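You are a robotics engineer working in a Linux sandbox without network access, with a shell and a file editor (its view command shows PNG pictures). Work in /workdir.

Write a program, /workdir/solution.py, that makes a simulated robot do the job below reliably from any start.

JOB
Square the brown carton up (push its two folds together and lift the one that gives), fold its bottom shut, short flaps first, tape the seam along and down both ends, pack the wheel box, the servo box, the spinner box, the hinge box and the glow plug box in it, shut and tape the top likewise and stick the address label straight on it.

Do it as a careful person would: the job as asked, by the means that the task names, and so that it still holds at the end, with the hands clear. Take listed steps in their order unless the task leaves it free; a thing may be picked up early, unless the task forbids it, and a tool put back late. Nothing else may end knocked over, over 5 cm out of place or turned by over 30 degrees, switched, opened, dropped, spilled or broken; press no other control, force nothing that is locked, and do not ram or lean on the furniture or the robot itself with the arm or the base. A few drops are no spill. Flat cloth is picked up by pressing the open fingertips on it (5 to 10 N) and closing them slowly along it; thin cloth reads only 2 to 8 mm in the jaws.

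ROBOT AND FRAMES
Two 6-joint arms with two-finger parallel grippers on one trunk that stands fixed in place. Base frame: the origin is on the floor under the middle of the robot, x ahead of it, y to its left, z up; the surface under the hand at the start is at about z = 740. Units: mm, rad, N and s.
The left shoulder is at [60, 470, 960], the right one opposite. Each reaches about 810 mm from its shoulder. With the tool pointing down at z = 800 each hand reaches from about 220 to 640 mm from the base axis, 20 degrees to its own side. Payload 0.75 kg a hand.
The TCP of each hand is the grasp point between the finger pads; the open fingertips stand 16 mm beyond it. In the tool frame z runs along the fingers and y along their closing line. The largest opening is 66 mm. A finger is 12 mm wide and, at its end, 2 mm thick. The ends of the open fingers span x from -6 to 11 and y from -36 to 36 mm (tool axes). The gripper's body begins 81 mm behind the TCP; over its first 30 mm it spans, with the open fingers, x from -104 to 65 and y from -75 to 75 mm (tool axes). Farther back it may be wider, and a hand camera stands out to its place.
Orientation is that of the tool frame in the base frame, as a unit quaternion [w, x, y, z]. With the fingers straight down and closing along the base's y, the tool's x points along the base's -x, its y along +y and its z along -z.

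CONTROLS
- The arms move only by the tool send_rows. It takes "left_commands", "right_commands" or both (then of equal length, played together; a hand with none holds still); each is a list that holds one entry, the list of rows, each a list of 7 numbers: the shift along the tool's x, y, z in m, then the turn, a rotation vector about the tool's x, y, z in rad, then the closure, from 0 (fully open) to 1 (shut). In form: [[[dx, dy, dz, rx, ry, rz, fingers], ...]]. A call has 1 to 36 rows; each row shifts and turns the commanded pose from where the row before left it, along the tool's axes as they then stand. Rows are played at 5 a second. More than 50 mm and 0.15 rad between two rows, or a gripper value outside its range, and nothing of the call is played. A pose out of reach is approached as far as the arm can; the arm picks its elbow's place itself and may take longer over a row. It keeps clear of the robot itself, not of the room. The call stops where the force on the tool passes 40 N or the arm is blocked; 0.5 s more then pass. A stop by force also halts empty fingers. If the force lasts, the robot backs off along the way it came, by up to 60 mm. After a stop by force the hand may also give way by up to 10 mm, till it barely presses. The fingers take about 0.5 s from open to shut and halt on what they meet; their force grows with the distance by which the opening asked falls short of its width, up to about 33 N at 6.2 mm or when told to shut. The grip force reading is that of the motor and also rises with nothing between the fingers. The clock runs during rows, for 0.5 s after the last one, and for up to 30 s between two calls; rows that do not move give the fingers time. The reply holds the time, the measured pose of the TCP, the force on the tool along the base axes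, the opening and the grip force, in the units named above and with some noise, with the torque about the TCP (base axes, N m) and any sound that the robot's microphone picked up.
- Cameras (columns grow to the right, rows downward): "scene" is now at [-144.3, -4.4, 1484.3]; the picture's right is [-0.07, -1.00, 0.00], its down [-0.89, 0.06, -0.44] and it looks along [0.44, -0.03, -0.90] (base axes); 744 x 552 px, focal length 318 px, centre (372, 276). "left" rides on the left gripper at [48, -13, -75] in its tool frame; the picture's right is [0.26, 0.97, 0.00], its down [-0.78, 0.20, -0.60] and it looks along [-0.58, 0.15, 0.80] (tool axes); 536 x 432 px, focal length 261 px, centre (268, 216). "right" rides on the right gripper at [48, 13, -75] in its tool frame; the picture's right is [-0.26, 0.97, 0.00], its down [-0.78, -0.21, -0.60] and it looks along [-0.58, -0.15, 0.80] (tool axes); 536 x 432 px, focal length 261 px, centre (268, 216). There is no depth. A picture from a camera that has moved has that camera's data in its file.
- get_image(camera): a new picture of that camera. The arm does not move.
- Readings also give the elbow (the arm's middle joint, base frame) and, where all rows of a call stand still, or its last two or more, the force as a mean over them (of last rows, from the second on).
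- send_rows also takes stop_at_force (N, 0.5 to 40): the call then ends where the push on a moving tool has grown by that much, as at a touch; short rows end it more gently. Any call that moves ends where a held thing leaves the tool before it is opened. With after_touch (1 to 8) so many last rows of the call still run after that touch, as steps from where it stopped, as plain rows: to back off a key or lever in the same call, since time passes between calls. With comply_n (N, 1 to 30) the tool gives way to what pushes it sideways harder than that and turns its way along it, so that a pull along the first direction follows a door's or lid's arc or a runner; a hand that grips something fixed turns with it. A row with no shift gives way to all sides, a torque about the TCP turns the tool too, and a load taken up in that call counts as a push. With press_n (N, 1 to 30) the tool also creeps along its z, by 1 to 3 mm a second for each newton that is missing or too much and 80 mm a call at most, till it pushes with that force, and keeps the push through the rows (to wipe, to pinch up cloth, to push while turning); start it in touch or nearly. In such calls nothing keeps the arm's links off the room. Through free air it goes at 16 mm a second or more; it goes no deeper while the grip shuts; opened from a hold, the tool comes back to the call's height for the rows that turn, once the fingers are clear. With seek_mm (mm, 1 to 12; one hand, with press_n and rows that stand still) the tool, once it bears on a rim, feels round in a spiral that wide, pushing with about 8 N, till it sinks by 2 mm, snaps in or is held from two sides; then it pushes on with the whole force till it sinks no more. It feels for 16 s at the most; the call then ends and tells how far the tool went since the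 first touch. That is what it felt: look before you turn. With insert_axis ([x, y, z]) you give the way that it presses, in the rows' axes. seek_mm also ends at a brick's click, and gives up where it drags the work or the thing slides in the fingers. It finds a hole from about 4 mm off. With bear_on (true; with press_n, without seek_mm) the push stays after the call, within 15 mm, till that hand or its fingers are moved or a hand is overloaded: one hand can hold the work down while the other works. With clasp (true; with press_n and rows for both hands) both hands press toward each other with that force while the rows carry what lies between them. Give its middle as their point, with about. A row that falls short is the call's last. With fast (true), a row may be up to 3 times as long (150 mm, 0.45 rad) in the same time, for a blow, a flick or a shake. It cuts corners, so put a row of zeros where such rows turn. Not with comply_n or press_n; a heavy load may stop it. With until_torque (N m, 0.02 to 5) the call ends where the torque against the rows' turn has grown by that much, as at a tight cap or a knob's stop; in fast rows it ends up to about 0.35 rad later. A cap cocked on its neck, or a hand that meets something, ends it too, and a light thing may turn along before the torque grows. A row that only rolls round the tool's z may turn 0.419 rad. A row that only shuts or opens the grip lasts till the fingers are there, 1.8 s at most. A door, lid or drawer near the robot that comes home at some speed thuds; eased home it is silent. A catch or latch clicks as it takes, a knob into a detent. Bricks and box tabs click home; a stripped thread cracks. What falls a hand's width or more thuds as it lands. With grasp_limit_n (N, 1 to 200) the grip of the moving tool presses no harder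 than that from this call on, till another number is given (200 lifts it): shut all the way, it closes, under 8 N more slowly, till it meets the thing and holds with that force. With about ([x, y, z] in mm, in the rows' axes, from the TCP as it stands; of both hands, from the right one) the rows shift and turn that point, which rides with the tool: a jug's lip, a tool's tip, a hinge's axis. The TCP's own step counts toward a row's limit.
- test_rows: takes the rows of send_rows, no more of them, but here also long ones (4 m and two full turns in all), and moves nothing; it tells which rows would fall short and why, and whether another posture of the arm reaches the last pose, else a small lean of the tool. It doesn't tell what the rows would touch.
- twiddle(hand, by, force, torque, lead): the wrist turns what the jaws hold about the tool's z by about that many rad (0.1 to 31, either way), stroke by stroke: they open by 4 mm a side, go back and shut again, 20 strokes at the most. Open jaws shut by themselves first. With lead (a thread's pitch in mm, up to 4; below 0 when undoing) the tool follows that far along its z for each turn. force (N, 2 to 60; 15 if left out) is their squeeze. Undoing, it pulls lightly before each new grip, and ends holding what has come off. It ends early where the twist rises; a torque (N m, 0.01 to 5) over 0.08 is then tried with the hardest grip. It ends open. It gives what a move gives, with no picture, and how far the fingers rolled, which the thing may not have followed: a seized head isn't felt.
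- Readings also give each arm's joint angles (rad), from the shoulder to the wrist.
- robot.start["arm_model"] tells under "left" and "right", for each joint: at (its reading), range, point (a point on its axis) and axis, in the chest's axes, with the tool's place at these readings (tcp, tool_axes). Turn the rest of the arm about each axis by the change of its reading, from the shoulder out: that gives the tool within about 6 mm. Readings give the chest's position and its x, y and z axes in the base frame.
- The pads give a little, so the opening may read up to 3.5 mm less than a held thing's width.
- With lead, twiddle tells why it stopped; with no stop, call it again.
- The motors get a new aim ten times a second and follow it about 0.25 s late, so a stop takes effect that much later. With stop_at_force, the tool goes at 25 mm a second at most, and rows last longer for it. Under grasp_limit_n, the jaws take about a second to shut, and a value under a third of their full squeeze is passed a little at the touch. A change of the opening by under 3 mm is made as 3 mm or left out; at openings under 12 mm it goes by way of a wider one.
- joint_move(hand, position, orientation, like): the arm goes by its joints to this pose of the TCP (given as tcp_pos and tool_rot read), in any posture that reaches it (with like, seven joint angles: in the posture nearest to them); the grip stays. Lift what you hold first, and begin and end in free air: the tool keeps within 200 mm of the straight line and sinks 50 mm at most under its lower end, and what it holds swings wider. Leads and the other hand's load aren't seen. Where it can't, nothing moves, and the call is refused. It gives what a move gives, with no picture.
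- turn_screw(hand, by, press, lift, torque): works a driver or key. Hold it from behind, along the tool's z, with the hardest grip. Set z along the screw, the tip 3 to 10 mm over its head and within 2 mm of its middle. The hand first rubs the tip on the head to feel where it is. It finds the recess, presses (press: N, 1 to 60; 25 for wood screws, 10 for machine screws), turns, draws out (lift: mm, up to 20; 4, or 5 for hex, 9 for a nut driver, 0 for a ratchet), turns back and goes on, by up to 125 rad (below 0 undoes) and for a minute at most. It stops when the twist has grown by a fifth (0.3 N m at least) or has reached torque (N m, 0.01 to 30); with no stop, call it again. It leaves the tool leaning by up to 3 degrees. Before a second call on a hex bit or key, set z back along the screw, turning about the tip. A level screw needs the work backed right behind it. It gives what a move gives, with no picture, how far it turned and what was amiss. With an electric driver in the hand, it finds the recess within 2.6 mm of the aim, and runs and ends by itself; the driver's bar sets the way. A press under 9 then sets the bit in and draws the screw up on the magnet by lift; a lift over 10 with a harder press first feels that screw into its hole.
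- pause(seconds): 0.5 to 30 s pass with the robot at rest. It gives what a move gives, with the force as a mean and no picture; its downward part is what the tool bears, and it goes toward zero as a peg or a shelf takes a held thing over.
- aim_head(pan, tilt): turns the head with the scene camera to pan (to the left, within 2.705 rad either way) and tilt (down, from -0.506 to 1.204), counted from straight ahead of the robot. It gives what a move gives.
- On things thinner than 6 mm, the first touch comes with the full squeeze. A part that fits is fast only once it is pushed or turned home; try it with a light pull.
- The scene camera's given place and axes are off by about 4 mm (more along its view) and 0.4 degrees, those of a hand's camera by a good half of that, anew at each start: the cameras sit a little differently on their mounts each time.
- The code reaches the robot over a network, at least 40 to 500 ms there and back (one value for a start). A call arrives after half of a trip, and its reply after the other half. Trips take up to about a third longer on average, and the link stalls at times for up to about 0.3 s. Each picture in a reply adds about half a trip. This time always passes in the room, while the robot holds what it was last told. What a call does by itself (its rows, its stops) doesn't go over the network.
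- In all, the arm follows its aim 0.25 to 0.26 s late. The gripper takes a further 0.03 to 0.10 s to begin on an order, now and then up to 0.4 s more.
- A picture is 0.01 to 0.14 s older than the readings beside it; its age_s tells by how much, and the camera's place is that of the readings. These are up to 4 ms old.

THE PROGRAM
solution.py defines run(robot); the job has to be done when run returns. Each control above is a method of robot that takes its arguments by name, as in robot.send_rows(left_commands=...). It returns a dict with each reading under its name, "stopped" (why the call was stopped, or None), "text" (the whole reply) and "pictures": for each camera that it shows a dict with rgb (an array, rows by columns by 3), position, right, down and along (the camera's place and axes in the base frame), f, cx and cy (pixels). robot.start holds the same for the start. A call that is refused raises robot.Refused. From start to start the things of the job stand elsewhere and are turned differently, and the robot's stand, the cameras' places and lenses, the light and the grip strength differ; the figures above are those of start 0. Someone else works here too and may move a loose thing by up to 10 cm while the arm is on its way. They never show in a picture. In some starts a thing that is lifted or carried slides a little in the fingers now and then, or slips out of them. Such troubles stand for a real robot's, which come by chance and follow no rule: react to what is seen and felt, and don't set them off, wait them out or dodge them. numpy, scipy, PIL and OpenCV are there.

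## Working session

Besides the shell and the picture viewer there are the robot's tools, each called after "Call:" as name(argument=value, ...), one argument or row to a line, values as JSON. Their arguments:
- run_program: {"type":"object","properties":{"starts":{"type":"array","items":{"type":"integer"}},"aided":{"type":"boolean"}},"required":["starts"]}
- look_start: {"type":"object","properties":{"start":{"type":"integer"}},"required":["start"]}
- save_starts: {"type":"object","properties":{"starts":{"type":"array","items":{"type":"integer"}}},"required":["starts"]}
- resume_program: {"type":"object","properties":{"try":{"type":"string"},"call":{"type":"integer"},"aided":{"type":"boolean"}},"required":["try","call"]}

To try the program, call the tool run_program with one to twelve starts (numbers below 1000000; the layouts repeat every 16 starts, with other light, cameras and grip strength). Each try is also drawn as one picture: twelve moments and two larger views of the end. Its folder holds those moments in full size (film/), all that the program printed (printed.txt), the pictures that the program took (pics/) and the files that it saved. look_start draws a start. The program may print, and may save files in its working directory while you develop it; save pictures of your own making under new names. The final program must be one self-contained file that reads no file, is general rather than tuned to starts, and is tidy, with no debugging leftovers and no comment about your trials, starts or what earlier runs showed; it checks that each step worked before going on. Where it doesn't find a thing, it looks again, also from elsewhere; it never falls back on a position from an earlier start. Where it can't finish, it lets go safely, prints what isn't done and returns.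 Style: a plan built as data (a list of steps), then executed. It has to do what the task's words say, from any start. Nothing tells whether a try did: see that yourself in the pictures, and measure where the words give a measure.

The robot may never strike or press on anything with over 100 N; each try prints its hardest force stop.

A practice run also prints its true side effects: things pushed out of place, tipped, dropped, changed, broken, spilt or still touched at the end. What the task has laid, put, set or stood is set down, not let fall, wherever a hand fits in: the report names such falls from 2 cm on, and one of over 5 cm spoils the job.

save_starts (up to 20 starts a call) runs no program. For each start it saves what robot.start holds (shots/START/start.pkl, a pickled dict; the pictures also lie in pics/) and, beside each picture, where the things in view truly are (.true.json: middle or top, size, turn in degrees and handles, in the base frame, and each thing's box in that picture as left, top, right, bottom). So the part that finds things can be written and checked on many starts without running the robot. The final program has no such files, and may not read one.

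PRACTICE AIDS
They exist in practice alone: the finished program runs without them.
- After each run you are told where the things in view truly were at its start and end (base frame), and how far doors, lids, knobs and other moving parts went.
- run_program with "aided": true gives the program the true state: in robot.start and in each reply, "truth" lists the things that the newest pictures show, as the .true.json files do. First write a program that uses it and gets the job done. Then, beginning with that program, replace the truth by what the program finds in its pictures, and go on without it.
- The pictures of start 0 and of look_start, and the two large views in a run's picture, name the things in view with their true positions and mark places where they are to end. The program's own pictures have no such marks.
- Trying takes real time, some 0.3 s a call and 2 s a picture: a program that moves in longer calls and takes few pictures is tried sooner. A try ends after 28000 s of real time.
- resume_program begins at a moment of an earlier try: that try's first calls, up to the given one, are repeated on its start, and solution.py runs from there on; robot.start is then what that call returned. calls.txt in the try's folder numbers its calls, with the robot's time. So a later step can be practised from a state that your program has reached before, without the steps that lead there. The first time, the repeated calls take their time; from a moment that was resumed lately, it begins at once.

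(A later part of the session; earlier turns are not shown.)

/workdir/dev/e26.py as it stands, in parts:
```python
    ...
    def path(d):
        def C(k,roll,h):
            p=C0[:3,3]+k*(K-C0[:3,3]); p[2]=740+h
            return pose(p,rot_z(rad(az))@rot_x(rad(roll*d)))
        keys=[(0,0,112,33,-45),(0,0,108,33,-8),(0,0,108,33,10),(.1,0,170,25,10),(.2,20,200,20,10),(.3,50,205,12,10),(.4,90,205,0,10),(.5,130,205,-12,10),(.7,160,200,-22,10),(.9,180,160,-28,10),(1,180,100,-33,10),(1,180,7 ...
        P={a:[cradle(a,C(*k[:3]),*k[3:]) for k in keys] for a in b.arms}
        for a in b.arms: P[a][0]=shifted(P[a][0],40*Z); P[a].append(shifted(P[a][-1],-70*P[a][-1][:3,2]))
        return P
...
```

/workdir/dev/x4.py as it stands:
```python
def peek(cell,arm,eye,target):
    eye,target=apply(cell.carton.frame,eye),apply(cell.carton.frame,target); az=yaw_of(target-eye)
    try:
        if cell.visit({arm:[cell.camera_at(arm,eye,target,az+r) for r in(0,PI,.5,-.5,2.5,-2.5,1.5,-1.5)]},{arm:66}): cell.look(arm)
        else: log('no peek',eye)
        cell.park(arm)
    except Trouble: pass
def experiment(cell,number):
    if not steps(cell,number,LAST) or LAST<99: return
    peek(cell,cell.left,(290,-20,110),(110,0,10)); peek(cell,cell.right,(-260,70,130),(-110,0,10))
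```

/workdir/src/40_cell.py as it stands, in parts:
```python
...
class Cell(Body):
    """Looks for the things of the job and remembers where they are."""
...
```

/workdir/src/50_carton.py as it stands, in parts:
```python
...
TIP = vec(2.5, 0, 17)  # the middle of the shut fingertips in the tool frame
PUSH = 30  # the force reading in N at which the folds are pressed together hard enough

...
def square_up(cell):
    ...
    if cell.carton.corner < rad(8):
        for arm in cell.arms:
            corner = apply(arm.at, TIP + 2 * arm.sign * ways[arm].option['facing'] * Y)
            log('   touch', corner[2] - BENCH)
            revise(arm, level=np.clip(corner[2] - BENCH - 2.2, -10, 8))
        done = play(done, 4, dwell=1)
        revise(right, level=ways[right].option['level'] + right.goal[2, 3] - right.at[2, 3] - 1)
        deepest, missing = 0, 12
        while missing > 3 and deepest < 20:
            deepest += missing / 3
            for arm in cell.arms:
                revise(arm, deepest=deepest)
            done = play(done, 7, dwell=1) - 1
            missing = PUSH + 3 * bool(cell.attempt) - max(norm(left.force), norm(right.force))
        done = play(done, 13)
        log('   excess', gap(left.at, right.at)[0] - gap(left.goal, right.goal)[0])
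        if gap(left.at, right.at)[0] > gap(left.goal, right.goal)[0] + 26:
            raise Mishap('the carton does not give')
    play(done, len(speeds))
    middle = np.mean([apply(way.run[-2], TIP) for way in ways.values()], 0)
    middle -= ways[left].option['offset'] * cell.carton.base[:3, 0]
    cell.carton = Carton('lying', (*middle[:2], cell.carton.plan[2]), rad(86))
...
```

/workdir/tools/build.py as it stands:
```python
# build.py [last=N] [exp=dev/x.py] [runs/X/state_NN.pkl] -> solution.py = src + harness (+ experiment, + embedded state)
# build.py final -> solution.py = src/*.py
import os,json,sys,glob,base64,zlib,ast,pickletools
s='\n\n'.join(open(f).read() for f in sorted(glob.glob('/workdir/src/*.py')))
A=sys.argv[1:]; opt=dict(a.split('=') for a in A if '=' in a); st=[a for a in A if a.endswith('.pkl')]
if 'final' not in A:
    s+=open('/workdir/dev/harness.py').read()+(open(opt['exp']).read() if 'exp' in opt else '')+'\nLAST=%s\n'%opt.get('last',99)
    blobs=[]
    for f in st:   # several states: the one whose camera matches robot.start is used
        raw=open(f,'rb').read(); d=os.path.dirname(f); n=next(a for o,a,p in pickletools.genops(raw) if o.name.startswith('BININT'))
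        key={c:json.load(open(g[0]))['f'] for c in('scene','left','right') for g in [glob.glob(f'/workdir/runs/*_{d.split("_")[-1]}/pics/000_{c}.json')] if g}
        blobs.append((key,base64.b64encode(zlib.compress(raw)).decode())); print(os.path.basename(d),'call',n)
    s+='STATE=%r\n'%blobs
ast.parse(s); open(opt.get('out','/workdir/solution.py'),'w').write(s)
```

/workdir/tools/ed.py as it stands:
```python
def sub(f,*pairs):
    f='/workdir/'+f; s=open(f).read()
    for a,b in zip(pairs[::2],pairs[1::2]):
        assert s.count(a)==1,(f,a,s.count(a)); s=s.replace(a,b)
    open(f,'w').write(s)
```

```bash
cd /workdir && cat tools/ed.py && python3 - <<'E'
import sys; sys.path.insert(0,'tools')
from ed import sub
sub('src/50_carton.py',"PUSH = 30  #","PUSH = 32  #","while missing > 3 and deepest < 20:","while missing > 3 and deepest < 24:","PUSH + 3 * bool(cell.attempt) -","PUSH + 1.5 * cell.attempt -")
E
time tools/dryall 2>&1 | tail -40
```

```text
def sub(f,*pairs):
    f='/workdir/'+f; s=open(f).read()
    for a,b in zip(pairs[::2],pairs[1::2]):
        assert s.count(a)==1,(f,a,s.count(a)); s=s.replace(a,b)
    open(f,'w').write(s)
##### 0 mat (365, -185) gun [ 312. -686. 0.2]
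3 touch -9.999999999999773
3 touch -7.000000000000114
3 excess 0.0
Traceback (most recent call last):
 File "/workdir/tools/dry.py", line 69, in <module>
 s.act(c,*s.details)
 ~~~~~^^^^^^^^^^^^^^
 File "<string>", line 1866, in tape_seam
 File "<string>", line 1866, in <genexpr>
 File "<string>", line 937, in fitted
 File "<string>", line 908, in cardlike
AttributeError: 'NoneType' object has no attribute 'tint'
##### 8 mat (415, -35) gun [ 413. -532. 0.1]
3 touch -9.999999999999773
3 touch -6.999999999999773
3 excess 5.684341886080802e-14
Traceback (most recent call last):
 File "/workdir/tools/dry.py", line 69, in <module>
 s.act(c,*s.details)
 ~~~~~^^^^^^^^^^^^^^
 File "<string>", line 1866, in tape_seam
 File "<string>", line 1866, in <genexpr>
 File "<string>", line 937, in fitted
 File "<string>", line 908, in cardlike
AttributeError: 'NoneType' object has no attribute 'tint'
real	0m21.139s
user	0m30.901s
sys	0m0.207s
```

```bash
cd /workdir && cat src/20_sight.py src/30_finders.py
```

```text
# ---------------------------------------------------------------- pictures

class View:
    """A picture, where its camera truly was, and what stood in its way: balls (centres, radii) and boxes."""

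    def __init__(self, picture, arm=None, balls=(np.zeros((0, 3)), np.zeros(0)), screens=(STAND,)):
        self.rgb = np.asarray(picture['rgb'], np.float32)
        self.focal, self.middle = picture['f'], vec(picture['cx'], picture['cy'])
        axes = Rotation.from_matrix(np.column_stack([picture['right'], picture['down'], picture['along']]))
        self.pose = self.told = pose(picture['position'], axes.as_matrix())
        self.arm, self.balls, self.screens = arm, balls, screens
        self.doubtful = np.zeros(self.rgb.shape[:2], np.float32)
        if arm:
            self.joints = arm.joints.copy()
            self.residue = inverse(arm.ideal(arm.joints)) @ arm.read_pose
            self.mount = inverse(arm.read_pose) @ self.told
            self.pose = self.placed(arm.errors)

    def placed(self, errors):
        """The camera's pose under a guess at its errors (those of its arm, if it rides on one)."""
        if not self.arm:
            return self.told @ pose(errors[:3], rot(errors[3:]))
        mount = pose(self.mount[:3, 3] + errors[12:15], rot(errors[15:18]) @ self.mount[:3, :3])
        return self.arm.true(self.joints, errors) @ self.residue @ mount

    @property
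    def eye(self):
        return self.pose[:3, 3]

    def project(self, points, camera=None):
        local = apply(inverse(self.pose if camera is None else camera), points)
        return local[..., :2] / np.maximum(local[..., 2:], 1) * self.focal + self.middle

    def onto(self, pixels, height):
        """The points at some height that show in these pixels."""
        rays = (pixels - self.middle) / self.focal @ self.pose[:3, :2].T + self.pose[:3, 2]
        return self.eye + rays * (height - self.eye[2]) / rays[..., 2:]

    def sees(self, points, margin=4):
        """Which points lie inside the picture and are not hidden."""
        pixels = self.project(points)
        inside = ((pixels > margin) & (pixels < vec(*self.rgb.shape[1::-1]) - margin)).all(-1)
        centres, radii = self.balls[0] - self.eye, self.balls[1]
        far = norm(points - self.eye, axis=-1, keepdims=True)
        depth = (points - self.eye) / far @ centres.T
        square = (centres ** 2).sum(1)
        blocked = (depth > 0) & (depth < far) & (square - depth ** 2 < radii ** 2) & (square > 2 * radii ** 2)
        return inside & ~blocked.any(-1) & ~self.screened(points) & (self.sample(pixels, self.doubtful) < 0.5)

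    def screened(self, points):
        hidden = np.zeros(points.shape[:-1], bool)
        for frame, half in self.screens:
            eye = apply(inverse(frame), self.eye)
            rays = apply(inverse(frame), points) - eye + 1e-9
            low, high = (-half - 3 - eye) / rays, (half + 3 - eye) / rays
            enter, leave = np.minimum(low, high).max(-1), np.maximum(low, high).min(-1)
            hidden |= (enter < leave) & (enter > 0) & (enter < 1)
        return hidden

    def sample(self, pixels, image):
        """The image's values at an array of pixel places; zero outside it."""
        places = np.float32(np.clip(pixels - 0.5, -9, 9999)).reshape(1, -1, 2)
        parts = [cv2.remap(image, places[:, i:i + 30000], None, cv2.INTER_LINEAR)[0]
                 for i in range(0, places.shape[1], 30000)]
        return np.concatenate(parts or [image[0, :0]]).reshape(pixels.shape[:-1] + image.shape[2:])

    def at(self, points, image):
        return self.sample(self.project(points), image)

    def covered_by(self, solids, margin=0):
        """1 for the pixels on which convex solids fall, or within some pixels of them."""
        mask = np.zeros(self.rgb.shape[:2], np.uint8)
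        for pixels in np.clip(self.project(solids), -5000, 5000):
            cv2.fillConvexPoly(mask, cv2.convexHull(np.int32(pixels)), 1)
        return cv2.dilate(mask, np.ones((2 * margin + 1,) * 2, np.uint8))

    def profiles(self, pixels, normals, offsets, image):
        """The image along short lines through the pixels, smoothed a little across them."""
        lines = pixels[:, None] + normals[:, None] * offsets[..., None]
        return sum(self.sample(lines + k * normals[:, None, ::-1] * (1, -1), image) for k in (-1, 0, 1)) / 3

    def balance(self, grey):
        """Works out colour measures, given the colour that the bare bench has in this camera."""
        red, green, blue = np.moveaxis(cv2.GaussianBlur(self.rgb, (0, 0), 0.6) / np.float32(grey), 2, 0)
        self.light = (red + green + blue) / 3
        a, b = red - (green + blue) / 2, 0.866 * (green - blue)
        self.hue, self.saturation = deg(np.arctan2(b, a)), np.hypot(a, b) / (self.light + 0.08)
        self.redness = cv2.blur(red - green, (3, 3)) / (cv2.blur(red + green, (3, 3)) + 0.01)
        return self

    def tint(self, hue, spread, low, high):
        """0 to 1 for each pixel: how far its saturation goes from low to high, if it is near a hue (degrees)."""
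        off = np.abs(wrap(self.hue - hue, 360))
        return np.float32(ramp(self.saturation, low, high) * ramp(off, 1.3 * spread, 0.7 * spread))


def ramp(values, low, high):
    return np.clip((values - low) / (high - low), 0, 1)


def peaks(scores, offsets):
    """For each row of scores, the offset of its peak and the score there (zero if the peak is at an end)."""
    rows, best = np.arange(len(scores)), scores.argmax(1)
    k = np.clip(best, 1, len(offsets) - 2)
    a, b, c = (scores[rows, k + d] for d in (-1, 0, 1))
    share = np.clip(0.5 * (a - c) / np.minimum(a - 2 * b + c, -1e-6), -1, 1)
    return offsets[k] + share * (offsets[1] - offsets[0]), np.where(best == k, b, 0)


def grid(xs, ys, z=0):
    return np.array([(x, y, z) for x in xs for y in ys], float)


def on_bench(x, y, yaw):
    return pose((x, y, BENCH), rot_z(yaw))


def plan_of(frame):
    return vec(*frame[:2, 3], yaw_of(frame[:3, 0]))


# ---------------------------------------------------------------- fitting shapes to pictures
# A shape is an array of convex solids, each given by its corners.

SIGNS = np.array([(x, y, z) for x in (-1, 1) for y in (-1, 1) for z in (-1, 1)], float)


def cuboid(low, high):
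    return (vec(*high) + low + SIGNS * (vec(*high) - low)) / 2


def outline(view, shape, count=150):
    """Points along a shape's outline, as weights on its corners, and the outward normals in the picture."""
    pixels = view.project(shape).reshape(-1, 2)
    hulls = [k * len(solid) + cv2.convexHull(np.float32(solid), returnPoints=False).ravel()
             for k, solid in enumerate(pixels.reshape(len(shape), -1, 2))]
    starts, ends = np.concatenate(hulls), np.concatenate([np.roll(hull, -1) for hull in hulls])
    runs = pixels[ends] - pixels[starts]
    lengths = norm(runs, axis=1) + 1e-9
    normals = runs[:, ::-1] * (1, -1) / lengths[:, None]
    spacing = max(1.5, cv2.arcLength(cv2.convexHull(np.float32(pixels)), True) / count)
    counts = np.round(lengths / spacing).astype(int)
    edge = np.repeat(np.arange(len(counts)), counts)
    share = np.concatenate([(np.arange(n) + 0.5) / max(n, 1) for n in counts])
    weights = np.zeros((len(edge), len(pixels)))
    weights[np.arange(len(edge)), starts[edge]], weights[np.arange(len(edge)), ends[edge]] = 1 - share, share
    beside = view.project(weights @ shape.reshape(-1, 3)) + 0.2 * normals[edge]
    beyond = beside @ normals.T - (pixels[starts] * normals).sum(1)
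    firsts = np.cumsum([0] + [len(hull) for hull in hulls[:-1]])
    free = (np.maximum.reduceat(beyond, firsts, axis=1) > 0).all(1)
    return weights[free], normals[edge][free]


def search(view, image, shape, frame, reach, yaws, step):
    """Shifts (by up to reach) and turns a shape's frame to where the image best shows it. Returns frame and score."""
    steps = np.arange(-reach, reach + 1e-6, step)
    shifts = grid(steps, steps)
    best = frame, 0
    for yaw in yaws:
        trial = turned(frame, yaw * Z, frame[:3, 3])
        weights, normals = outline(view, apply(trial, shape), 70)
        points = weights @ apply(trial, shape).reshape(-1, 3)
        out = 1.2 * step * normals @ view.pose[:3, :2].T
        places = points + shifts[:, None]
        falls = view.at(places - out, image) - view.at(places + out, image)
        scores = (falls * ~view.screened(places + out)).mean(1) if len(points) else np.zeros(1)
        if scores.max() > best[1]:
            best = shifted(trial, shifts[scores.argmax()]), scores.max()
    return best


def edges_in(image):
    """A marker that finds where an image falls off near a shape's outline."""
    def mark(view, shape, reach):
        weights, normals = outline(view, shape)
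        seen = view.sees(weights @ shape.reshape(-1, 3))
        weights, normals = weights[seen], normals[seen]
        if not seen.any():
            return weights, normals, normals, 0
        pixels = view.project(weights @ shape.reshape(-1, 3))
        offsets = np.arange(-reach - 2.5, reach + 2.51, 0.5)
        kernel = np.float32([[1, 2, 3, 3, 2, 0, -2, -3, -3, -2, -1]]) / 11
        falls = cv2.filter2D(view.profiles(pixels, normals, offsets, image), -1, kernel)[:, 5:-5]
        shift, fall = peaks(falls - 0.1 * (offsets[5:-5] / reach) ** 2, offsets[5:-5])
        pixels = pixels + normals * shift[:, None]
        inner, outer = (view.sample(pixels + k * normals, view.light) for k in (-3, 3))
        found = (fall > 0.25) & (inner > 0) & (outer > 0)
        return weights[found], normals[found], pixels[found], seen.sum()
    return mark


def adjust(sights, model, guess, spread, reaches):
    """Fits values so that shapes match pictures. A sight is a view and a marker; model(values) gives a camera pose
    and a shape for each. Returns the values and, for each sight, how many marks agree and how many were in sight."""
    steps = np.zeros(len(guess))
    for reach in reaches:
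        marks = []
        for (view, marker), (camera, shape) in zip(sights, model(guess + steps * spread)):
            view.pose = camera
            marks.append(marker(view, shape, reach))

        def misses(trial):
            placed = model(guess + trial * spread)
            return [((view.project(weights @ shape.reshape(-1, 3), camera) - pixels) * normals).sum(1)
                    for (view, _), (camera, shape), (weights, normals, pixels, _) in zip(sights, placed, marks)]

        def softened(trial):
            miss, scale = np.concatenate(misses(trial)), max(0.8, reach / 5)
            return np.r_[np.sign(miss) * scale * np.sqrt(np.log1p((miss / scale) ** 2)), 1.5 * trial]

        steps = least_squares(softened, steps, max_nfev=6).x
    return guess + steps * spread, np.array([((np.abs(miss) < 1.5).sum(), mark[3])
                                             for miss, mark in zip(misses(steps), marks)])


def fit(pictures, shape, guess, spread, reaches=(8, 5, 3, 3)):
    """Fits the values of a shape to (view, image) pairs. Returns them and the share of its outline borne out."""
    def model(values):
        solids = shape(values)
        return [(view.pose, solids) for view, _ in pictures]

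    sights = [(view, edges_in(image)) for view, image in pictures]
    values, counts = adjust(sights, model, vec(*guess), vec(*spread), reaches)
    return values, counts[:, 0].sum() / max(30, counts[:, 1].sum())


# ---------------------------------------------------------------- the carton
# Its frame lies in the middle of the walls: x along the seam, z toward the flaps that are worked on.

LENGTH, WIDTH, CARD = 220.0, 150.0, 3.5
LONG_HINGE, SHORT_HINGE, FLAP = 51.0, 47.0, 75.0
LYING = np.column_stack([Y, -Z, -X])
FLAT = rad(2)


def carton_shape(corner=PI / 2, upper=(0, 0, 0, 0), lower=(0, 0, 0, 0)):
    """Walls and flaps (on the sides +y, -x, -y, +x), each flap folded inward by its angle."""
    long, short = LENGTH * X, WIDTH * heading(corner)
    corners = np.array([long + short, short - long, -long - short, long - short]) / 2
    slabs = []
    for k in range(4):
        a, b = corners[k], corners[(k + 1) % 4]
        along, hinge = unit(b - a), SHORT_HINGE if k % 2 else LONG_HINGE
        out = vec(along[1], -along[0], 0)
        slabs.append((a - hinge * Z, b - a, 2 * hinge * Z, CARD * out))
        for up, angle in ((Z, upper[k]), (-Z, lower[k])):
            c, s = np.cos(angle), np.sin(angle)
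            slabs.append((a + hinge * up + 2 * along, b - a - 4 * along, FLAP * (c * up - s * out),
                          CARD * (c * out + s * up)))
    slabs = np.array(slabs)
    return slabs[:, :1] + (SIGNS + 1) / 2 @ slabs[:, 1:]


def lying(x, y, yaw, corner):
    """The frame of the carton as it lies on its front wall, bottom flaps toward the robot."""
    return on_bench(x, y, yaw) @ pose((CARD + WIDTH / 2 * np.sin(corner)) * Z, LYING)


def cardlike(view):
    return view.tint(35, 22, 0.08, 0.3) * np.float32(ramp(view.saturation, 0.92, 0.72))


class Carton:
    """A state of the carton: its stance ('lying', 'bottom up' or 'upright'), its place (x, y, yaw), the angle at its
    corners, and how far the flaps at its upper end are folded inward."""

    def __init__(self, stance, plan, corner=PI / 2, flaps=(0, 0, 0, 0)):
        self.stance, self.plan, self.corner, self.flaps = stance, vec(*plan), corner, vec(*flaps)
        self.base = on_bench(*plan)
        height = LONG_HINGE + (1 if stance == 'upright' else FLAP)
        self.frame = lying(*plan, corner) if stance == 'lying' else shifted(self.base, height * Z)
        self.solids = carton_shape(corner, flaps, [PI / 2 if stance == 'upright' else 0] * 4)
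        self.shape = apply(self.frame, self.solids)
        self.support = 0

    def but(self, **changes):
        return Carton(**{'stance': self.stance, 'plan': self.plan, 'corner': self.corner, 'flaps': self.flaps, **changes})

    @property
    def bounds(self):
        return block(self.solids.min((0, 1)), self.solids.max((0, 1)), self.frame)

    def fitted(self, view):
        """The like state that fits a picture best, with the share of its outline that the picture bears out."""
        def state(values):
            return Carton(self.stance, values[:3], values[3], values[4:])

        give = [0.002] * 5 if self.corner <= FLAT else [0.15] + [0.03] * 4 if self.stance == 'lying' else [0.08] + [0.25] * 4
        values, support = fit([(view, cardlike(view))], lambda v: state(v).shape,
                              np.r_[self.plan, self.corner, self.flaps], [15, 15, 0.15] + give, (10, 6, 4, 3))
        found = state(values).but(corner=self.corner) if self.corner <= FLAT else state(values)
        found.support = support
        return found

    def sought(self, view):
        """The same, for a carton that may have been moved."""
        rough, _ = search(view, cv2.blur(cardlike(view), (5, 5)), apply(inverse(self.base), self.shape), self.base,
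                          140, rad(np.arange(-48, 49, 6)), 7)
        return self.but(plan=plan_of(rough)).fitted(view)


def find_carton(view, likely):
    """The carton's state in a picture, given the states that it is likely to be in, or None."""
    found = max((guess.fitted(view) for guess in likely), key=lambda state: state.support)
    if found.support < 0.75:
        found = max([found] + [guess.sought(view) for guess in likely], key=lambda state: state.support)
    return found if found.support > 0.6 else None


# ---------------------------------------------------------------- the mat, by which all cameras are calibrated

MAT_HALF, LINE_HALF = vec(142, 207, 0), vec(140.7, 205.7, 0)
MAT = cuboid(-MAT_HALF, MAT_HALF)[None]
LINE = np.vstack([grid((-1, 1), np.linspace(-0.96, 0.96, 44)), grid(np.linspace(-0.95, 0.95, 30), (-1, 1))])
ARM_ERRORS = np.r_[0.02, 0.015, 0.015, 0.05, 0.04, 0.04, [4] * 3, [0.004] * 3, [2] * 3, [0.003] * 3]
HEAD_ERRORS = vec(4, 4, 7, 0.006, 0.006, 0.006)


def bluish(view):
    return view.tint(215, 40, 0.1, 0.3)


def white_line(view, points, reach):
    """A marker that finds the mat's white line near the points where it is expected."""
    inward = -np.trunc(LINE) @ rot_z(yaw_of(points[1] - points[0]) - PI / 2).T
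    pixels = view.project(points)
    runs = view.project(points + np.cross(inward, Z)) - pixels
    normals = runs[:, ::-1] * (1, -1) / (norm(runs, axis=1, keepdims=True) + 1e-9)
    scale = ((view.project(points + inward) - pixels) * normals).sum(1, keepdims=True)
    normals, beside = normals * np.sign(scale), np.maximum(2, 2.5 * np.abs(scale))
    offsets = np.arange(-reach, reach + 0.1, 0.5)
    on, inner, outer = (view.profiles(pixels, normals, offsets + k * beside, view.light) for k in (0, 1, -1))
    on_mat = view.profiles(pixels, normals, offsets + 1.6 * beside, bluish(view)) > 0.5
    shift, height = peaks((2 * on - inner - outer) / (on + 0.05) * on_mat * (on > np.maximum(inner, outer)), offsets)
    seen = view.sees(points, -reach)
    found = (height > 0.15) & seen
    return np.eye(len(points))[found], normals[found], (pixels + normals * shift[:, None])[found], seen.sum()


def bench_grey(views):
    """The colour of the bare bench in some views of one camera."""
    spots = grid(range(250, 600, 12), range(-650, 500, 12), BENCH)
    colours = np.vstack([view.at(spots, view.rgb)[view.sees(spots)] for view in views])
    colours = colours[np.ptp(colours, axis=1) < 0.2 * colours.mean(1)]
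    if len(colours) < 30:
        raise Trouble('a camera does not see the bench')
    light = colours.mean(1)
    return colours[(light >= np.percentile(light, 45)) & (light <= np.percentile(light, 75))].mean(0)


def find_mat(view):
    """The mat's rough frame in a picture of the head camera."""
    covered = np.maximum(bluish(view), 0.5 * cardlike(view))
    rough, _ = search(view, cv2.blur(covered, (5, 5)), MAT, on_bench(440, -80, 0), 220, rad(np.arange(-12, 13, 3)), 7)
    plan, support = fit([(view, bluish(view))], lambda p: apply(on_bench(*p), MAT), plan_of(rough), (30, 30, 0.1))
    if support < 0.15:
        raise Trouble('the packing mat is not to be seen')
    return on_bench(*plan)


def calibrate(views, mat, flat):
    """Fits the errors of all cameras and both arms so that the mat's line and the flat carton fall where the views
    show them. Returns the mat's frame, the errors by camera, and by camera how many marks agree."""
    shape, names = carton_shape(FLAT), [view.arm.side if view.arm else 'scene' for view in views]

    def split(values):
        return {'scene': values[6:12], 'left': values[12:30], 'right': values[30:]}

    def model(values):
        line, carton = apply(on_bench(*values[:3]), LINE * LINE_HALF), apply(lying(*values[3:6], FLAT), shape)
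        cameras = [view.placed(split(values)[name]) for view, name in zip(views, names)]
        return [(camera, part) for camera in cameras for part in (line, carton)]

    sights = [(view, marker) for view in views for marker in (white_line, edges_in(cardlike(view)))]
    values, counts = adjust(sights, model, np.r_[plan_of(mat), flat, np.zeros(42)],
                            np.r_[[10, 10, 0.02] * 2, HEAD_ERRORS, ARM_ERRORS, ARM_ERRORS], (32, 20, 10, 5, 3))
    agreeing = {name: counts[np.repeat(names, 2) == name, 0].sum() for name in set(names)}
    return on_bench(*values[:3]), split(values), agreeing
# ---------------------------------------------------------------- the boxes, the tape gun and the label

FRONT_EDGE, LEFT_EDGE, LEAFLET_FOOT = -170, 595, 145  # in the mat's frame

BOXES = {'hinge box': (vec(58, 40, 20), 45), 'glow plug box': (vec(56, 36, 22), 3), 'wheel box': (vec(92, 50, 26), 138),
         'servo box': (vec(62, 45, 30), 223), 'spinner box': (vec(56, 42, 40), 20)}  # size and hue

# The gun's frame lies in its handle: x toward the roller, y toward the roll, z up as it lies on the bench.
ROLL_MIDDLE, ROLLER, NOSE, HELD_AT = vec(131, 27.3, 0), vec(237, -32, 0), vec(245, -34, -29), vec(50, 0, 0)
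RIM = np.array([heading(a) for a in np.arange(32) * PI / 16])
TAPE = np.array([np.vstack([rim - 25 * Z, rim + 23 * Z])  # on the roll, and from there round the roller
                 for rim in (ROLL_MIDDLE + 53.3 * RIM, np.vstack([ROLLER + 11 * RIM[1:], (178, 53, 0)]))])
HANDLE = np.array([[(x, s * y, k * z) for x in (-56, 70) for s in (1, -1) for k in (1, -1)
                    for y, z in ((10.5, 11.4), (6.5, 16.4))]])
GUN_HEIGHT = 29.0

# The label's frame lies in its middle, x toward its printed header.
LABEL_HALF, FEEDER_HEIGHT = vec(57, 38, 0), 74.0
LABEL_WHITE = cuboid((-57, -38, 0), (42.5, 38, 0))[None]
FEEDER = cuboid((-24, -58, -FEEDER_HEIGHT), (84, 58, -1.5))[None]


def densest(view, image, region, height, blur):
    """Where in a region (frame, half sizes) an image is fullest at some height over the bench, and how full."""
    frame, half = region
    xs, ys = (np.arange(-h, h + 1, 3) for h in half)
    points = apply(frame, grid(xs, ys)).reshape(len(xs), len(ys), 3) * (1, 1, 0) + (BENCH + height) * Z
    plan = cv2.GaussianBlur(view.at(points, image) * view.sees(points), (0, 0), blur / 3)
    return points.reshape(-1, 3)[plan.argmax()], plan.max()


def filled(view, image, middle, radius):
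    """The convex patch that the image's marks span within some distance of a point, and its middle at that height."""
    patch = np.zeros(image.shape, np.uint8)
    size = view.focal * radius / ((middle - view.eye) @ view.pose[:3, 2])
    cv2.circle(patch, view.project(middle).astype(int).tolist(), int(size), 1, -1)
    _, parts, stats, _ = cv2.connectedComponentsWithStats(patch * (image > 0.5))
    areas = stats[1:, cv2.CC_STAT_AREA]
    patch[:] = 0
    if len(areas):
        large = np.isin(parts, 1 + np.flatnonzero(areas > 0.1 * areas.max()))
        cv2.fillConvexPoly(patch, cv2.convexHull(cv2.findNonZero(np.uint8(large))), 1)
        middle = view.onto(np.argwhere(patch).mean(0)[::-1] + 0.5, middle[2])
    return cv2.GaussianBlur(np.float32(patch), (0, 0), 0.7), middle


def find_box(view, name, region, mat):
    """A box's frame on the bench and its size as it lies (length, width, height), or None."""
    size, hue = BOXES[name]
    image = view.tint(hue, 8, 0.28, 0.42) if hue < 90 else view.tint(hue, 20, 0.18, 0.3)
    places = apply(inverse(mat), view.onto(np.indices(image.shape[::-1]).T + 0.5, BENCH + size[2]))
    image[(places[..., 0] < FRONT_EDGE - size[2]) | (places[..., 1] > LEFT_EDGE - 10)] = 0
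    if hue > 200:
        on_mat = (view.covered_by(apply(mat, MAT * 1.04), 4) > 0) & (image > 0.5)
        if on_mat.any():
            image[on_mat & (view.saturation < 1.45 * min(np.median(view.saturation[on_mat]), 0.45))] = 0
    middle, fullness = densest(view, image, region, size[2] * 0.7, 14)
    if fullness < 0.12:
        return None
    middle = filled(view, image, middle, 0.8 * norm(size))[1]
    image, middle = filled(view, image, middle, 0.5 * norm(size) + 18)
    results = []
    for order, handicap in (((0, 1, 2), 0), ((0, 2, 1), 0.15), ((1, 2, 0), 0.15)):
        lie = size[list(order)]
        shape = cuboid(lie * (-0.5, -0.5, 0), lie * (0.5, 0.5, 1))[None]
        rough, _ = search(view, image, shape, on_bench(*middle[:2], 0), 21, rad(np.arange(0, 180, 10)), 3)
        plan, support = fit([(view, image)], lambda p: apply(on_bench(*p), shape), plan_of(rough), (10, 10, 0.2), (6, 3))
        results.append((support - handicap, on_bench(*plan), lie))
        if results[0][0] > 0.75:
            break
    support, frame, lie = max(results, key=lambda result: result[0])
    return (frame, lie) if support > 0.45 else None


def lies_inside(view, name, carton):
    """Whether a box shows in the open carton. Those that are near the card's hue have a stronger colour than it."""
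    size, hue = BOXES[name]
    floor = apply(carton.base, grid(range(-100, 101, 5), range(-65, 66, 5), 10))
    card = np.median(view.at(floor, view.saturation)[view.at(floor, cardlike(view)) > 0.5])
    image = view.tint(hue, 8, 1.25 * card, 1.45 * card) if hue < 90 else view.tint(hue, 20, 0.18, 0.3)
    return densest(view, image * (view.light > 0.25), (carton.base, (96, 62)), size[2] + 5, 14)[1] > 0.15


def gun_sights(view):
    return [(view, edges_in(view.tint(31, 9, 0.5, 0.75))), (view, edges_in(view.tint(217, 18, 0.15, 0.4)))]


def find_gun(view, region):
    """The frame of the tape gun as it lies on the bench, or None."""
    hub, fullness = densest(view, view.tint(217, 18, 0.45, 0.65), region, 52, 24)
    if fullness < 0.4:
        return None
    blue, yaws = view.tint(217, 18, 0.2, 0.4), rad(np.arange(-180, 180, 3))
    frames = [tool_at(hub - 23 * Z, rot_z(yaw), ROLL_MIDDLE) for yaw in yaws]
    spine = np.array([apply(frame, grid(range(-40, 61, 5), [0], 14)) for frame in frames])
    rough = plan_of(frames[np.argmax((view.at(spine, blue) * view.sees(spine)).sum(1))])

    def model(plan):
        frame = shifted(on_bench(*plan), GUN_HEIGHT * Z)
        return [(view.pose, apply(frame, TAPE[:1])), (view.pose, apply(frame, HANDLE))]

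    plan, counts = adjust(gun_sights(view), model, rough, vec(20, 20, 0.1), (16, 8, 4, 3) if view.arm else (5, 3, 2))
    if (counts[:, 0] < np.maximum(0.35 * counts[:, 1], 12)).any():
        return None
    return shifted(on_bench(*plan), GUN_HEIGHT * Z)


def find_held_gun(view, frame):
    """The frame of the tape gun in the hand, given where it would be had it not slid or twisted, or None."""
    def placed(values):
        return frame @ pose(HELD_AT + values[:3], rot_y(values[3])) @ pose(-HELD_AT)

    def model(values):
        return [(view.pose, apply(placed(values), part)) for part in (TAPE, HANDLE)]

    fits = (adjust(gun_sights(view), model, vec(0, 0, 0, twist), vec(1.5, 3, 8, 0.1), (8, 4, 3))
            for twist in rad([0, -9, 9, -18, 18]))
    values, counts = max(fits, key=lambda found: found[1][:, 0].sum())
    return placed(values) if counts[0, 0] > max(0.3 * counts[0, 1], 40) else None


def whitish(view):
    return np.float32(ramp(view.light, 1.05, 1.55) * ramp(view.saturation, 0.3, 0.2))


def find_label(view, region):
    """The frame of the label as it lies on its feeder, or None."""
    dark, white = np.float32(ramp(view.light, 0.9, 0.6)), whitish(view)
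    size = int(view.focal * 16 / norm(region[0][:3, 3] - view.eye)) // 2 * 2 + 1
    white = cv2.morphologyEx(white, cv2.MORPH_CLOSE, np.ones((size, size), np.uint8))
    middle, fullness = densest(view, white, region, FEEDER_HEIGHT, 24)
    if fullness < 0.5:
        return None
    rough, _ = search(view, white, LABEL_WHITE, pose(middle), 36, rad(np.arange(-36, 37, 4)), 3)

    def model(plan):
        frame = shifted(on_bench(*plan), FEEDER_HEIGHT * Z)
        return [(view.pose, apply(frame, LABEL_WHITE)), (view.pose, apply(frame, FEEDER))]

    sights = [(view, edges_in(white)), (view, edges_in(dark))]
    plan, counts = adjust(sights, model, plan_of(rough), vec(10, 10, 0.1), (8, 4, 3) if view.arm else (4, 2))
    return shifted(on_bench(*plan), FEEDER_HEIGHT * Z) if counts[0, 0] > max(0.6 * counts[0, 1], 20) else None
```

```bash
cd /workdir && cat tools/dry.py; cat tools/dryall
```

```text
# dry.py [layouts...]: kinematic dry run of the plan with perfect perception; prints chosen ways and troubles
import sys,os,pickle,subprocess,time
sys.path.insert(0,'/workdir/tools'); from surv import load,MATS,START
subprocess.run(['python3','/workdir/tools/build.py','out=/tmp/dry_%d.py'%os.getpid()]); os.chdir('/tmp')
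G={'__name__':'sol'}; exec(open('/tmp/dry_%d.py'%os.getpid()).read(),G); globals().update({k:v for k,v in G.items() if k not in('load','__name__')})
LOG=[]; G['log']=lambda *a:LOG.append(' '.join(map(str,a))); G['save']=lambda *a:None
def put(a,q): a.aim=a.joints=np.array(q); a.read_pose=a.ideal(q)
def play(self,tracks,widths=None):
    n=max(len(t) for t in tracks.values()); self.robot.t+=n*.2+.8
    for a,t in tracks.items():
        t=np.array(t); j=np.abs(np.diff(t,axis=0,prepend=[a.aim])).max()
        if j>.9: LOG.append(f'   JUMP {a.side} {j:.2f}')
        put(a,t[-1]); w=(widths or {}).get(a)
        if w is not None:
            a.width=min(66,float(np.ravel(w)[-1]))
            if a.width==0 and n==4:
                tip=apply(a.goal,TIP); a.width=2.5
                for k,(f,lie) in self.boxes.items():
                    if norm(tip-f[:3,3])<45: a.width=lie[int(abs(a.goal[:3,1]@f[:3,1])>.7)]-2
                if norm(tip-apply(self.gun,HELD_AT))<30: a.width=21.6
def call(self,c,**k):
    self.heard=''
    self.robot.t+=k.get('seconds',0)
def byj(self,a,q): put(a,q); LOG.append('   joint_move '+a.side); self.robot.t+=2
Body.play=play; Body.call=call; Body.go_by_joints=byj; Body.settle=lambda *a,**k:None
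Cell.look=lambda s,a=None:None; Cell.see_carton=lambda s,*a:s.carton; Cell.carton_stays=lambda s:True
Cell.see_box=Cell.see_gun=Cell.see_label=lambda *a:None; Cell.box_in=lambda s,v,n,r:s.boxes[n]
G["shows_tape"]=lambda *a,**k:True; G["holds_gun"]=lambda *a:True; G["find_gun"]=G["find_label"]=lambda *a:None
_ch=Body.choose
def why(self,action,**det):
    try: return _ch(self,action,**det)
    except Trouble:
        make,sides,width,touched,shared,options=action; arms=[getattr(self,k) for k in sides]; obstacles=self.obstacles(*touched)
        for _,common in shared[:2]:
          for a in arms:
            for _,o in options[:int(os.environ.get('N',6))]:
                run=make(self,a,**o,**common,**det); W=a.ways(run)
                if not run: continue
                if W: LOG.append(f'  why {a.side[0]} {o} '+' | '.join('awk %.0f '%w+str({k:round(v) for k,v in self.gaps(a,t,width,obstacles,[self.other(a).aim] if len(arms)==1 else ()).items() if v<0}) for w,t in W)); continue
                bad=[i for i,p in enumerate(run) if not a.postures(p)]
                if bad: LOG.append(f'  why {a.side[0]} {o} out of reach at {bad}'); continue
                out=[]
                for q in a.postures(run[0]):
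                    q=wrap(q); dense=run[:1]+[blend(x,y,k/3) for x,y in zip(run,run[1:]) for k in(1,2,3)]
                    for i,p in enumerate(dense):
                        q=min([q+wrap(k-q) for k in a.postures(p)] or [q*9],key=lambda k:np.abs(k-q).sum())
                        if a.slack(q)<.02: out.append(f'limit at {i/3:.1f} {q.round(2).tolist()}'); break
                LOG.append(f'  why {a.side[0]} {o} {out}')
        raise
Body.choose=why
def layout(n):
    from lay import things
    try: T=load(n)[2]
    except Exception: T={**load({7:2,11:2,13:2}[n])[2],**things(n)}
    S=START(n)
    class Rb: start=S; Refused=KeyError; n=0; t=0; k=0
    c=Cell(Rb()); c.mat=on_bench(*MATS[n],0); t=things(n)['brown carton']
    c.carton=Carton('lying',(*(vec(*t['centre'])+75*heading(rad(t['yaw'])))[:2],rad(t['yaw']+90)),FLAT)
    for k in BOXES: c.boxes[k]=on_bench(*things(n)[k]['centre'][:2],rad(things(n)[k]['yaw'])),BOXES[k][0]
    t=T.get('blue tape gun',{}); c.gun=pose(t['handles'][0],rot_z(rad(t['yaw']))) if 'handles' in t and n not in(7,11,13) else pose(vec(*MATS[n],0)+(-53,-458,769),rot_z(rad(5)))
    c.gun_place=c.gun; t=T['address label']; c.label=pose(t['centre'],rot_z(rad(t['yaw']+90))); c.park(); return c
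if __name__=='__main__':
  first,last=eval(os.environ.get('STEPS','2,99')); LIM=float(os.environ.get('LIM',9))
  for n in map(int,sys.argv[1:]) if sys.argv[1:] else range(16):
    c=layout(n); t0=time.process_time(); print(f'##### {n} mat',MATS[n],'gun',plan_of(c.gun).round(1)); 
    for k,s in list(enumerate(PLAN))[first:last]:
        LOG.clear(); t1=time.process_time(); ok=True
        try:
            s.act(c,*s.details)
            if s.act is mend_tape and not s.check(c): print('no peek')
        except Trouble: ok=False
        for l in LOG:
            if not l.startswith('   way') or float(l.split('cost ')[1].split()[0])>LIM: print(k,l.replace("'","").replace('array',''))
        if not ok: break
    print('   sim %.0fs cpu %.0fs'%(c.robot.t,time.process_time()-t0))
#!/bin/bash
cd /workdir/tools; (python3 dry.py 0 1 2 3 4 5 6 7 > /tmp/a.txt 2>&1 &  python3 dry.py 8 9 10 11 12 13 14 15 > /tmp/b.txt 2>&1; wait); cat /tmp/a.txt /tmp/b.txt | grep -v 'joint_move\|deepest\|work_with_the_gun' | sed 's/  */ /g; s/, name: .*} cost/} cost/' | cut -c1-190
```

```bash
cd /workdir && python3 - <<'E'
import sys; sys.path.insert(0,'tools')
from ed import sub
sub('tools/dry.py',"Cell.look=lambda s,a=None:None;","Carton.fitted=lambda s,v:s; Cell.look=lambda s,a=None:None;")
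sub('tools/dryall',"deepest\\|","deepest\\|touch\\|excess\\|shut\\|")
E
time tools/dryall 2>&1 | tail -70
```

```text
##### 0 mat (365, -185) gun [ 312. -686. 0.2]
 sim 695s cpu 18s
##### 1 mat (415, -85) gun [ 375. -579. 0.2]
25 way work_with_the_label r {side: 1, facing: 1, tilt: 28, swerve: -15} cost 9.6 slack 0.18 q5 0.41 q3 1.34 {}
 sim 645s cpu 15s
##### 2 mat (415, -85) gun [ 362. -543. 0.1]
25 way work_with_the_label r {side: 1, facing: 1, tilt: 28, swerve: -15} cost 9.5 slack 0.18 q5 0.44 q3 1.34 {}
 sim 648s cpu 17s
##### 3 mat (465, -35) gun [ 412. -493. 0.1]
25 way work_with_the_label r {side: 1, facing: 1, tilt: 28, swerve: -15} cost 9.4 slack 0.18 q5 0.40 q3 1.34 {}
 sim 645s cpu 15s
##### 4 mat (465, -135) gun [ 471. -616. 0.1]
 sim 716s cpu 27s
##### 5 mat (415, -135) gun [ 351. -636. 0.1]
25 way work_with_the_label r {side: 1, facing: 1, tilt: 28, swerve: -15} cost 9.7 slack 0.18 q5 0.47 q3 1.34 {}
 sim 654s cpu 16s
##### 6 mat (465, -185) gun [ 447. -647. -0.2]
2 way carrying_aside l {quarter: 0, pitch: 48, skew: 28, side: 0, spot: ([340., 365., 2.])} cost 14.3 slack 0.08 q5 0.57 q3 0.90 {}
25 way work_with_the_label r {side: 1, facing: 1, tilt: 28, swerve: -15} cost 9.1 slack 0.18 q5 0.38 q3 1.34 {}
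 sim 698s cpu 19s
##### 7 mat (415, -35) gun [ 362. -493. 0.1]
25 way work_with_the_label r {side: 1, facing: 1, tilt: 28, swerve: -15} cost 9.6 slack 0.18 q5 0.42 q3 1.34 {}
 sim 629s cpu 16s
##### 8 mat (415, -35) gun [ 413. -532. 0.1]
25 way work_with_the_label r {side: 1, facing: 1, tilt: 28, swerve: -15} cost 10.0 slack 0.18 q5 0.46 q3 1.34 {}
 sim 675s cpu 29s
##### 9 mat (415, -35) gun [ 384. -546. 0.2]
17 way grasp_of_a_box l {quarter: 2} cost 9.3 slack 0.42 q5 0.71 q3 1.37 {wall: -4}
25 way work_with_the_label r {side: 1, facing: 1, tilt: 28, swerve: -15} cost 9.6 slack 0.18 q5 0.42 q3 1.34 {}
 sim 645s cpu 16s
##### 10 mat (515, -135) gun [ 473. -575. -0.]
2 way push_on_the_folds r {facing: 1, skew: -15, offset: -34} cost 10.9 slack 0.52 q5 0.73 q3 1.83 {label: -2}
3 way push_on_the_folds r {facing: 1, skew: -15, offset: -34} cost 10.9 slack 0.52 q5 0.73 q3 1.83 {label: -2}
4 way lift_by_the_flap r {tilt: 35, lag: 17, swerve: 10, facing: -1} cost 10.4 slack 0.58 q5 0.30 q3 0.87 {}
15 way grasp_of_a_box l {quarter: 0} cost 9.4 slack 0.31 q5 1.24 q3 0.97 {carton: -10}
25 way work_with_the_label r {side: 1, facing: 1, tilt: 28, swerve: -15} cost 12.7 slack 0.08 q5 0.39 q3 0.99 {}
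 sim 682s cpu 16s
##### 11 mat (415, -85) gun [ 362. -543. 0.1]
25 way work_with_the_label r {side: 1, facing: 1, tilt: 28, swerve: -15} cost 9.5 slack 0.18 q5 0.44 q3 1.34 {}
 sim 658s cpu 16s
##### 12 mat (515, -85) gun [ 466. -527. 0.]
16 way carrying_aside l {quarter: 3, pitch: 48, skew: 0, side: 0, spot: ([566., 355., -2.])} cost 11.4 slack 0.22 q5 0.33 q3 1.19 {}
25 way work_with_the_label r {side: 1, facing: 1, tilt: 28, swerve: -15} cost 13.5 slack 0.08 q5 0.32 q3 0.99 {}
 sim 694s cpu 16s
##### 13 mat (415, -85) gun [ 362. -543. 0.1]
25 way work_with_the_label r {side: 1, facing: 1, tilt: 28, swerve: -15} cost 9.5 slack 0.18 q5 0.44 q3 1.34 {}
 sim 643s cpu 15s
##### 14 mat (515, -35) gun [ 468. -486. 0.1]
25 way work_with_the_label r {side: 1, facing: 1, tilt: 28, swerve: -15} cost 13.6 slack 0.08 q5 0.32 q3 0.99 {}
 sim 655s cpu 16s
##### 15 mat (465, 15) gun [ 412. -443. 0.1]
25 way work_with_the_label r {side: 1, facing: 1, tilt: 28, swerve: -15} cost 9.6 slack 0.18 q5 0.37 q3 1.34 {}
 sim 642s cpu 16s
real	2m24.928s
user	4m42.737s
sys	0m0.707s
```

```bash
cd /workdir && python3 tools/build.py exp=dev/x4.py
```

```text
(no output)
```

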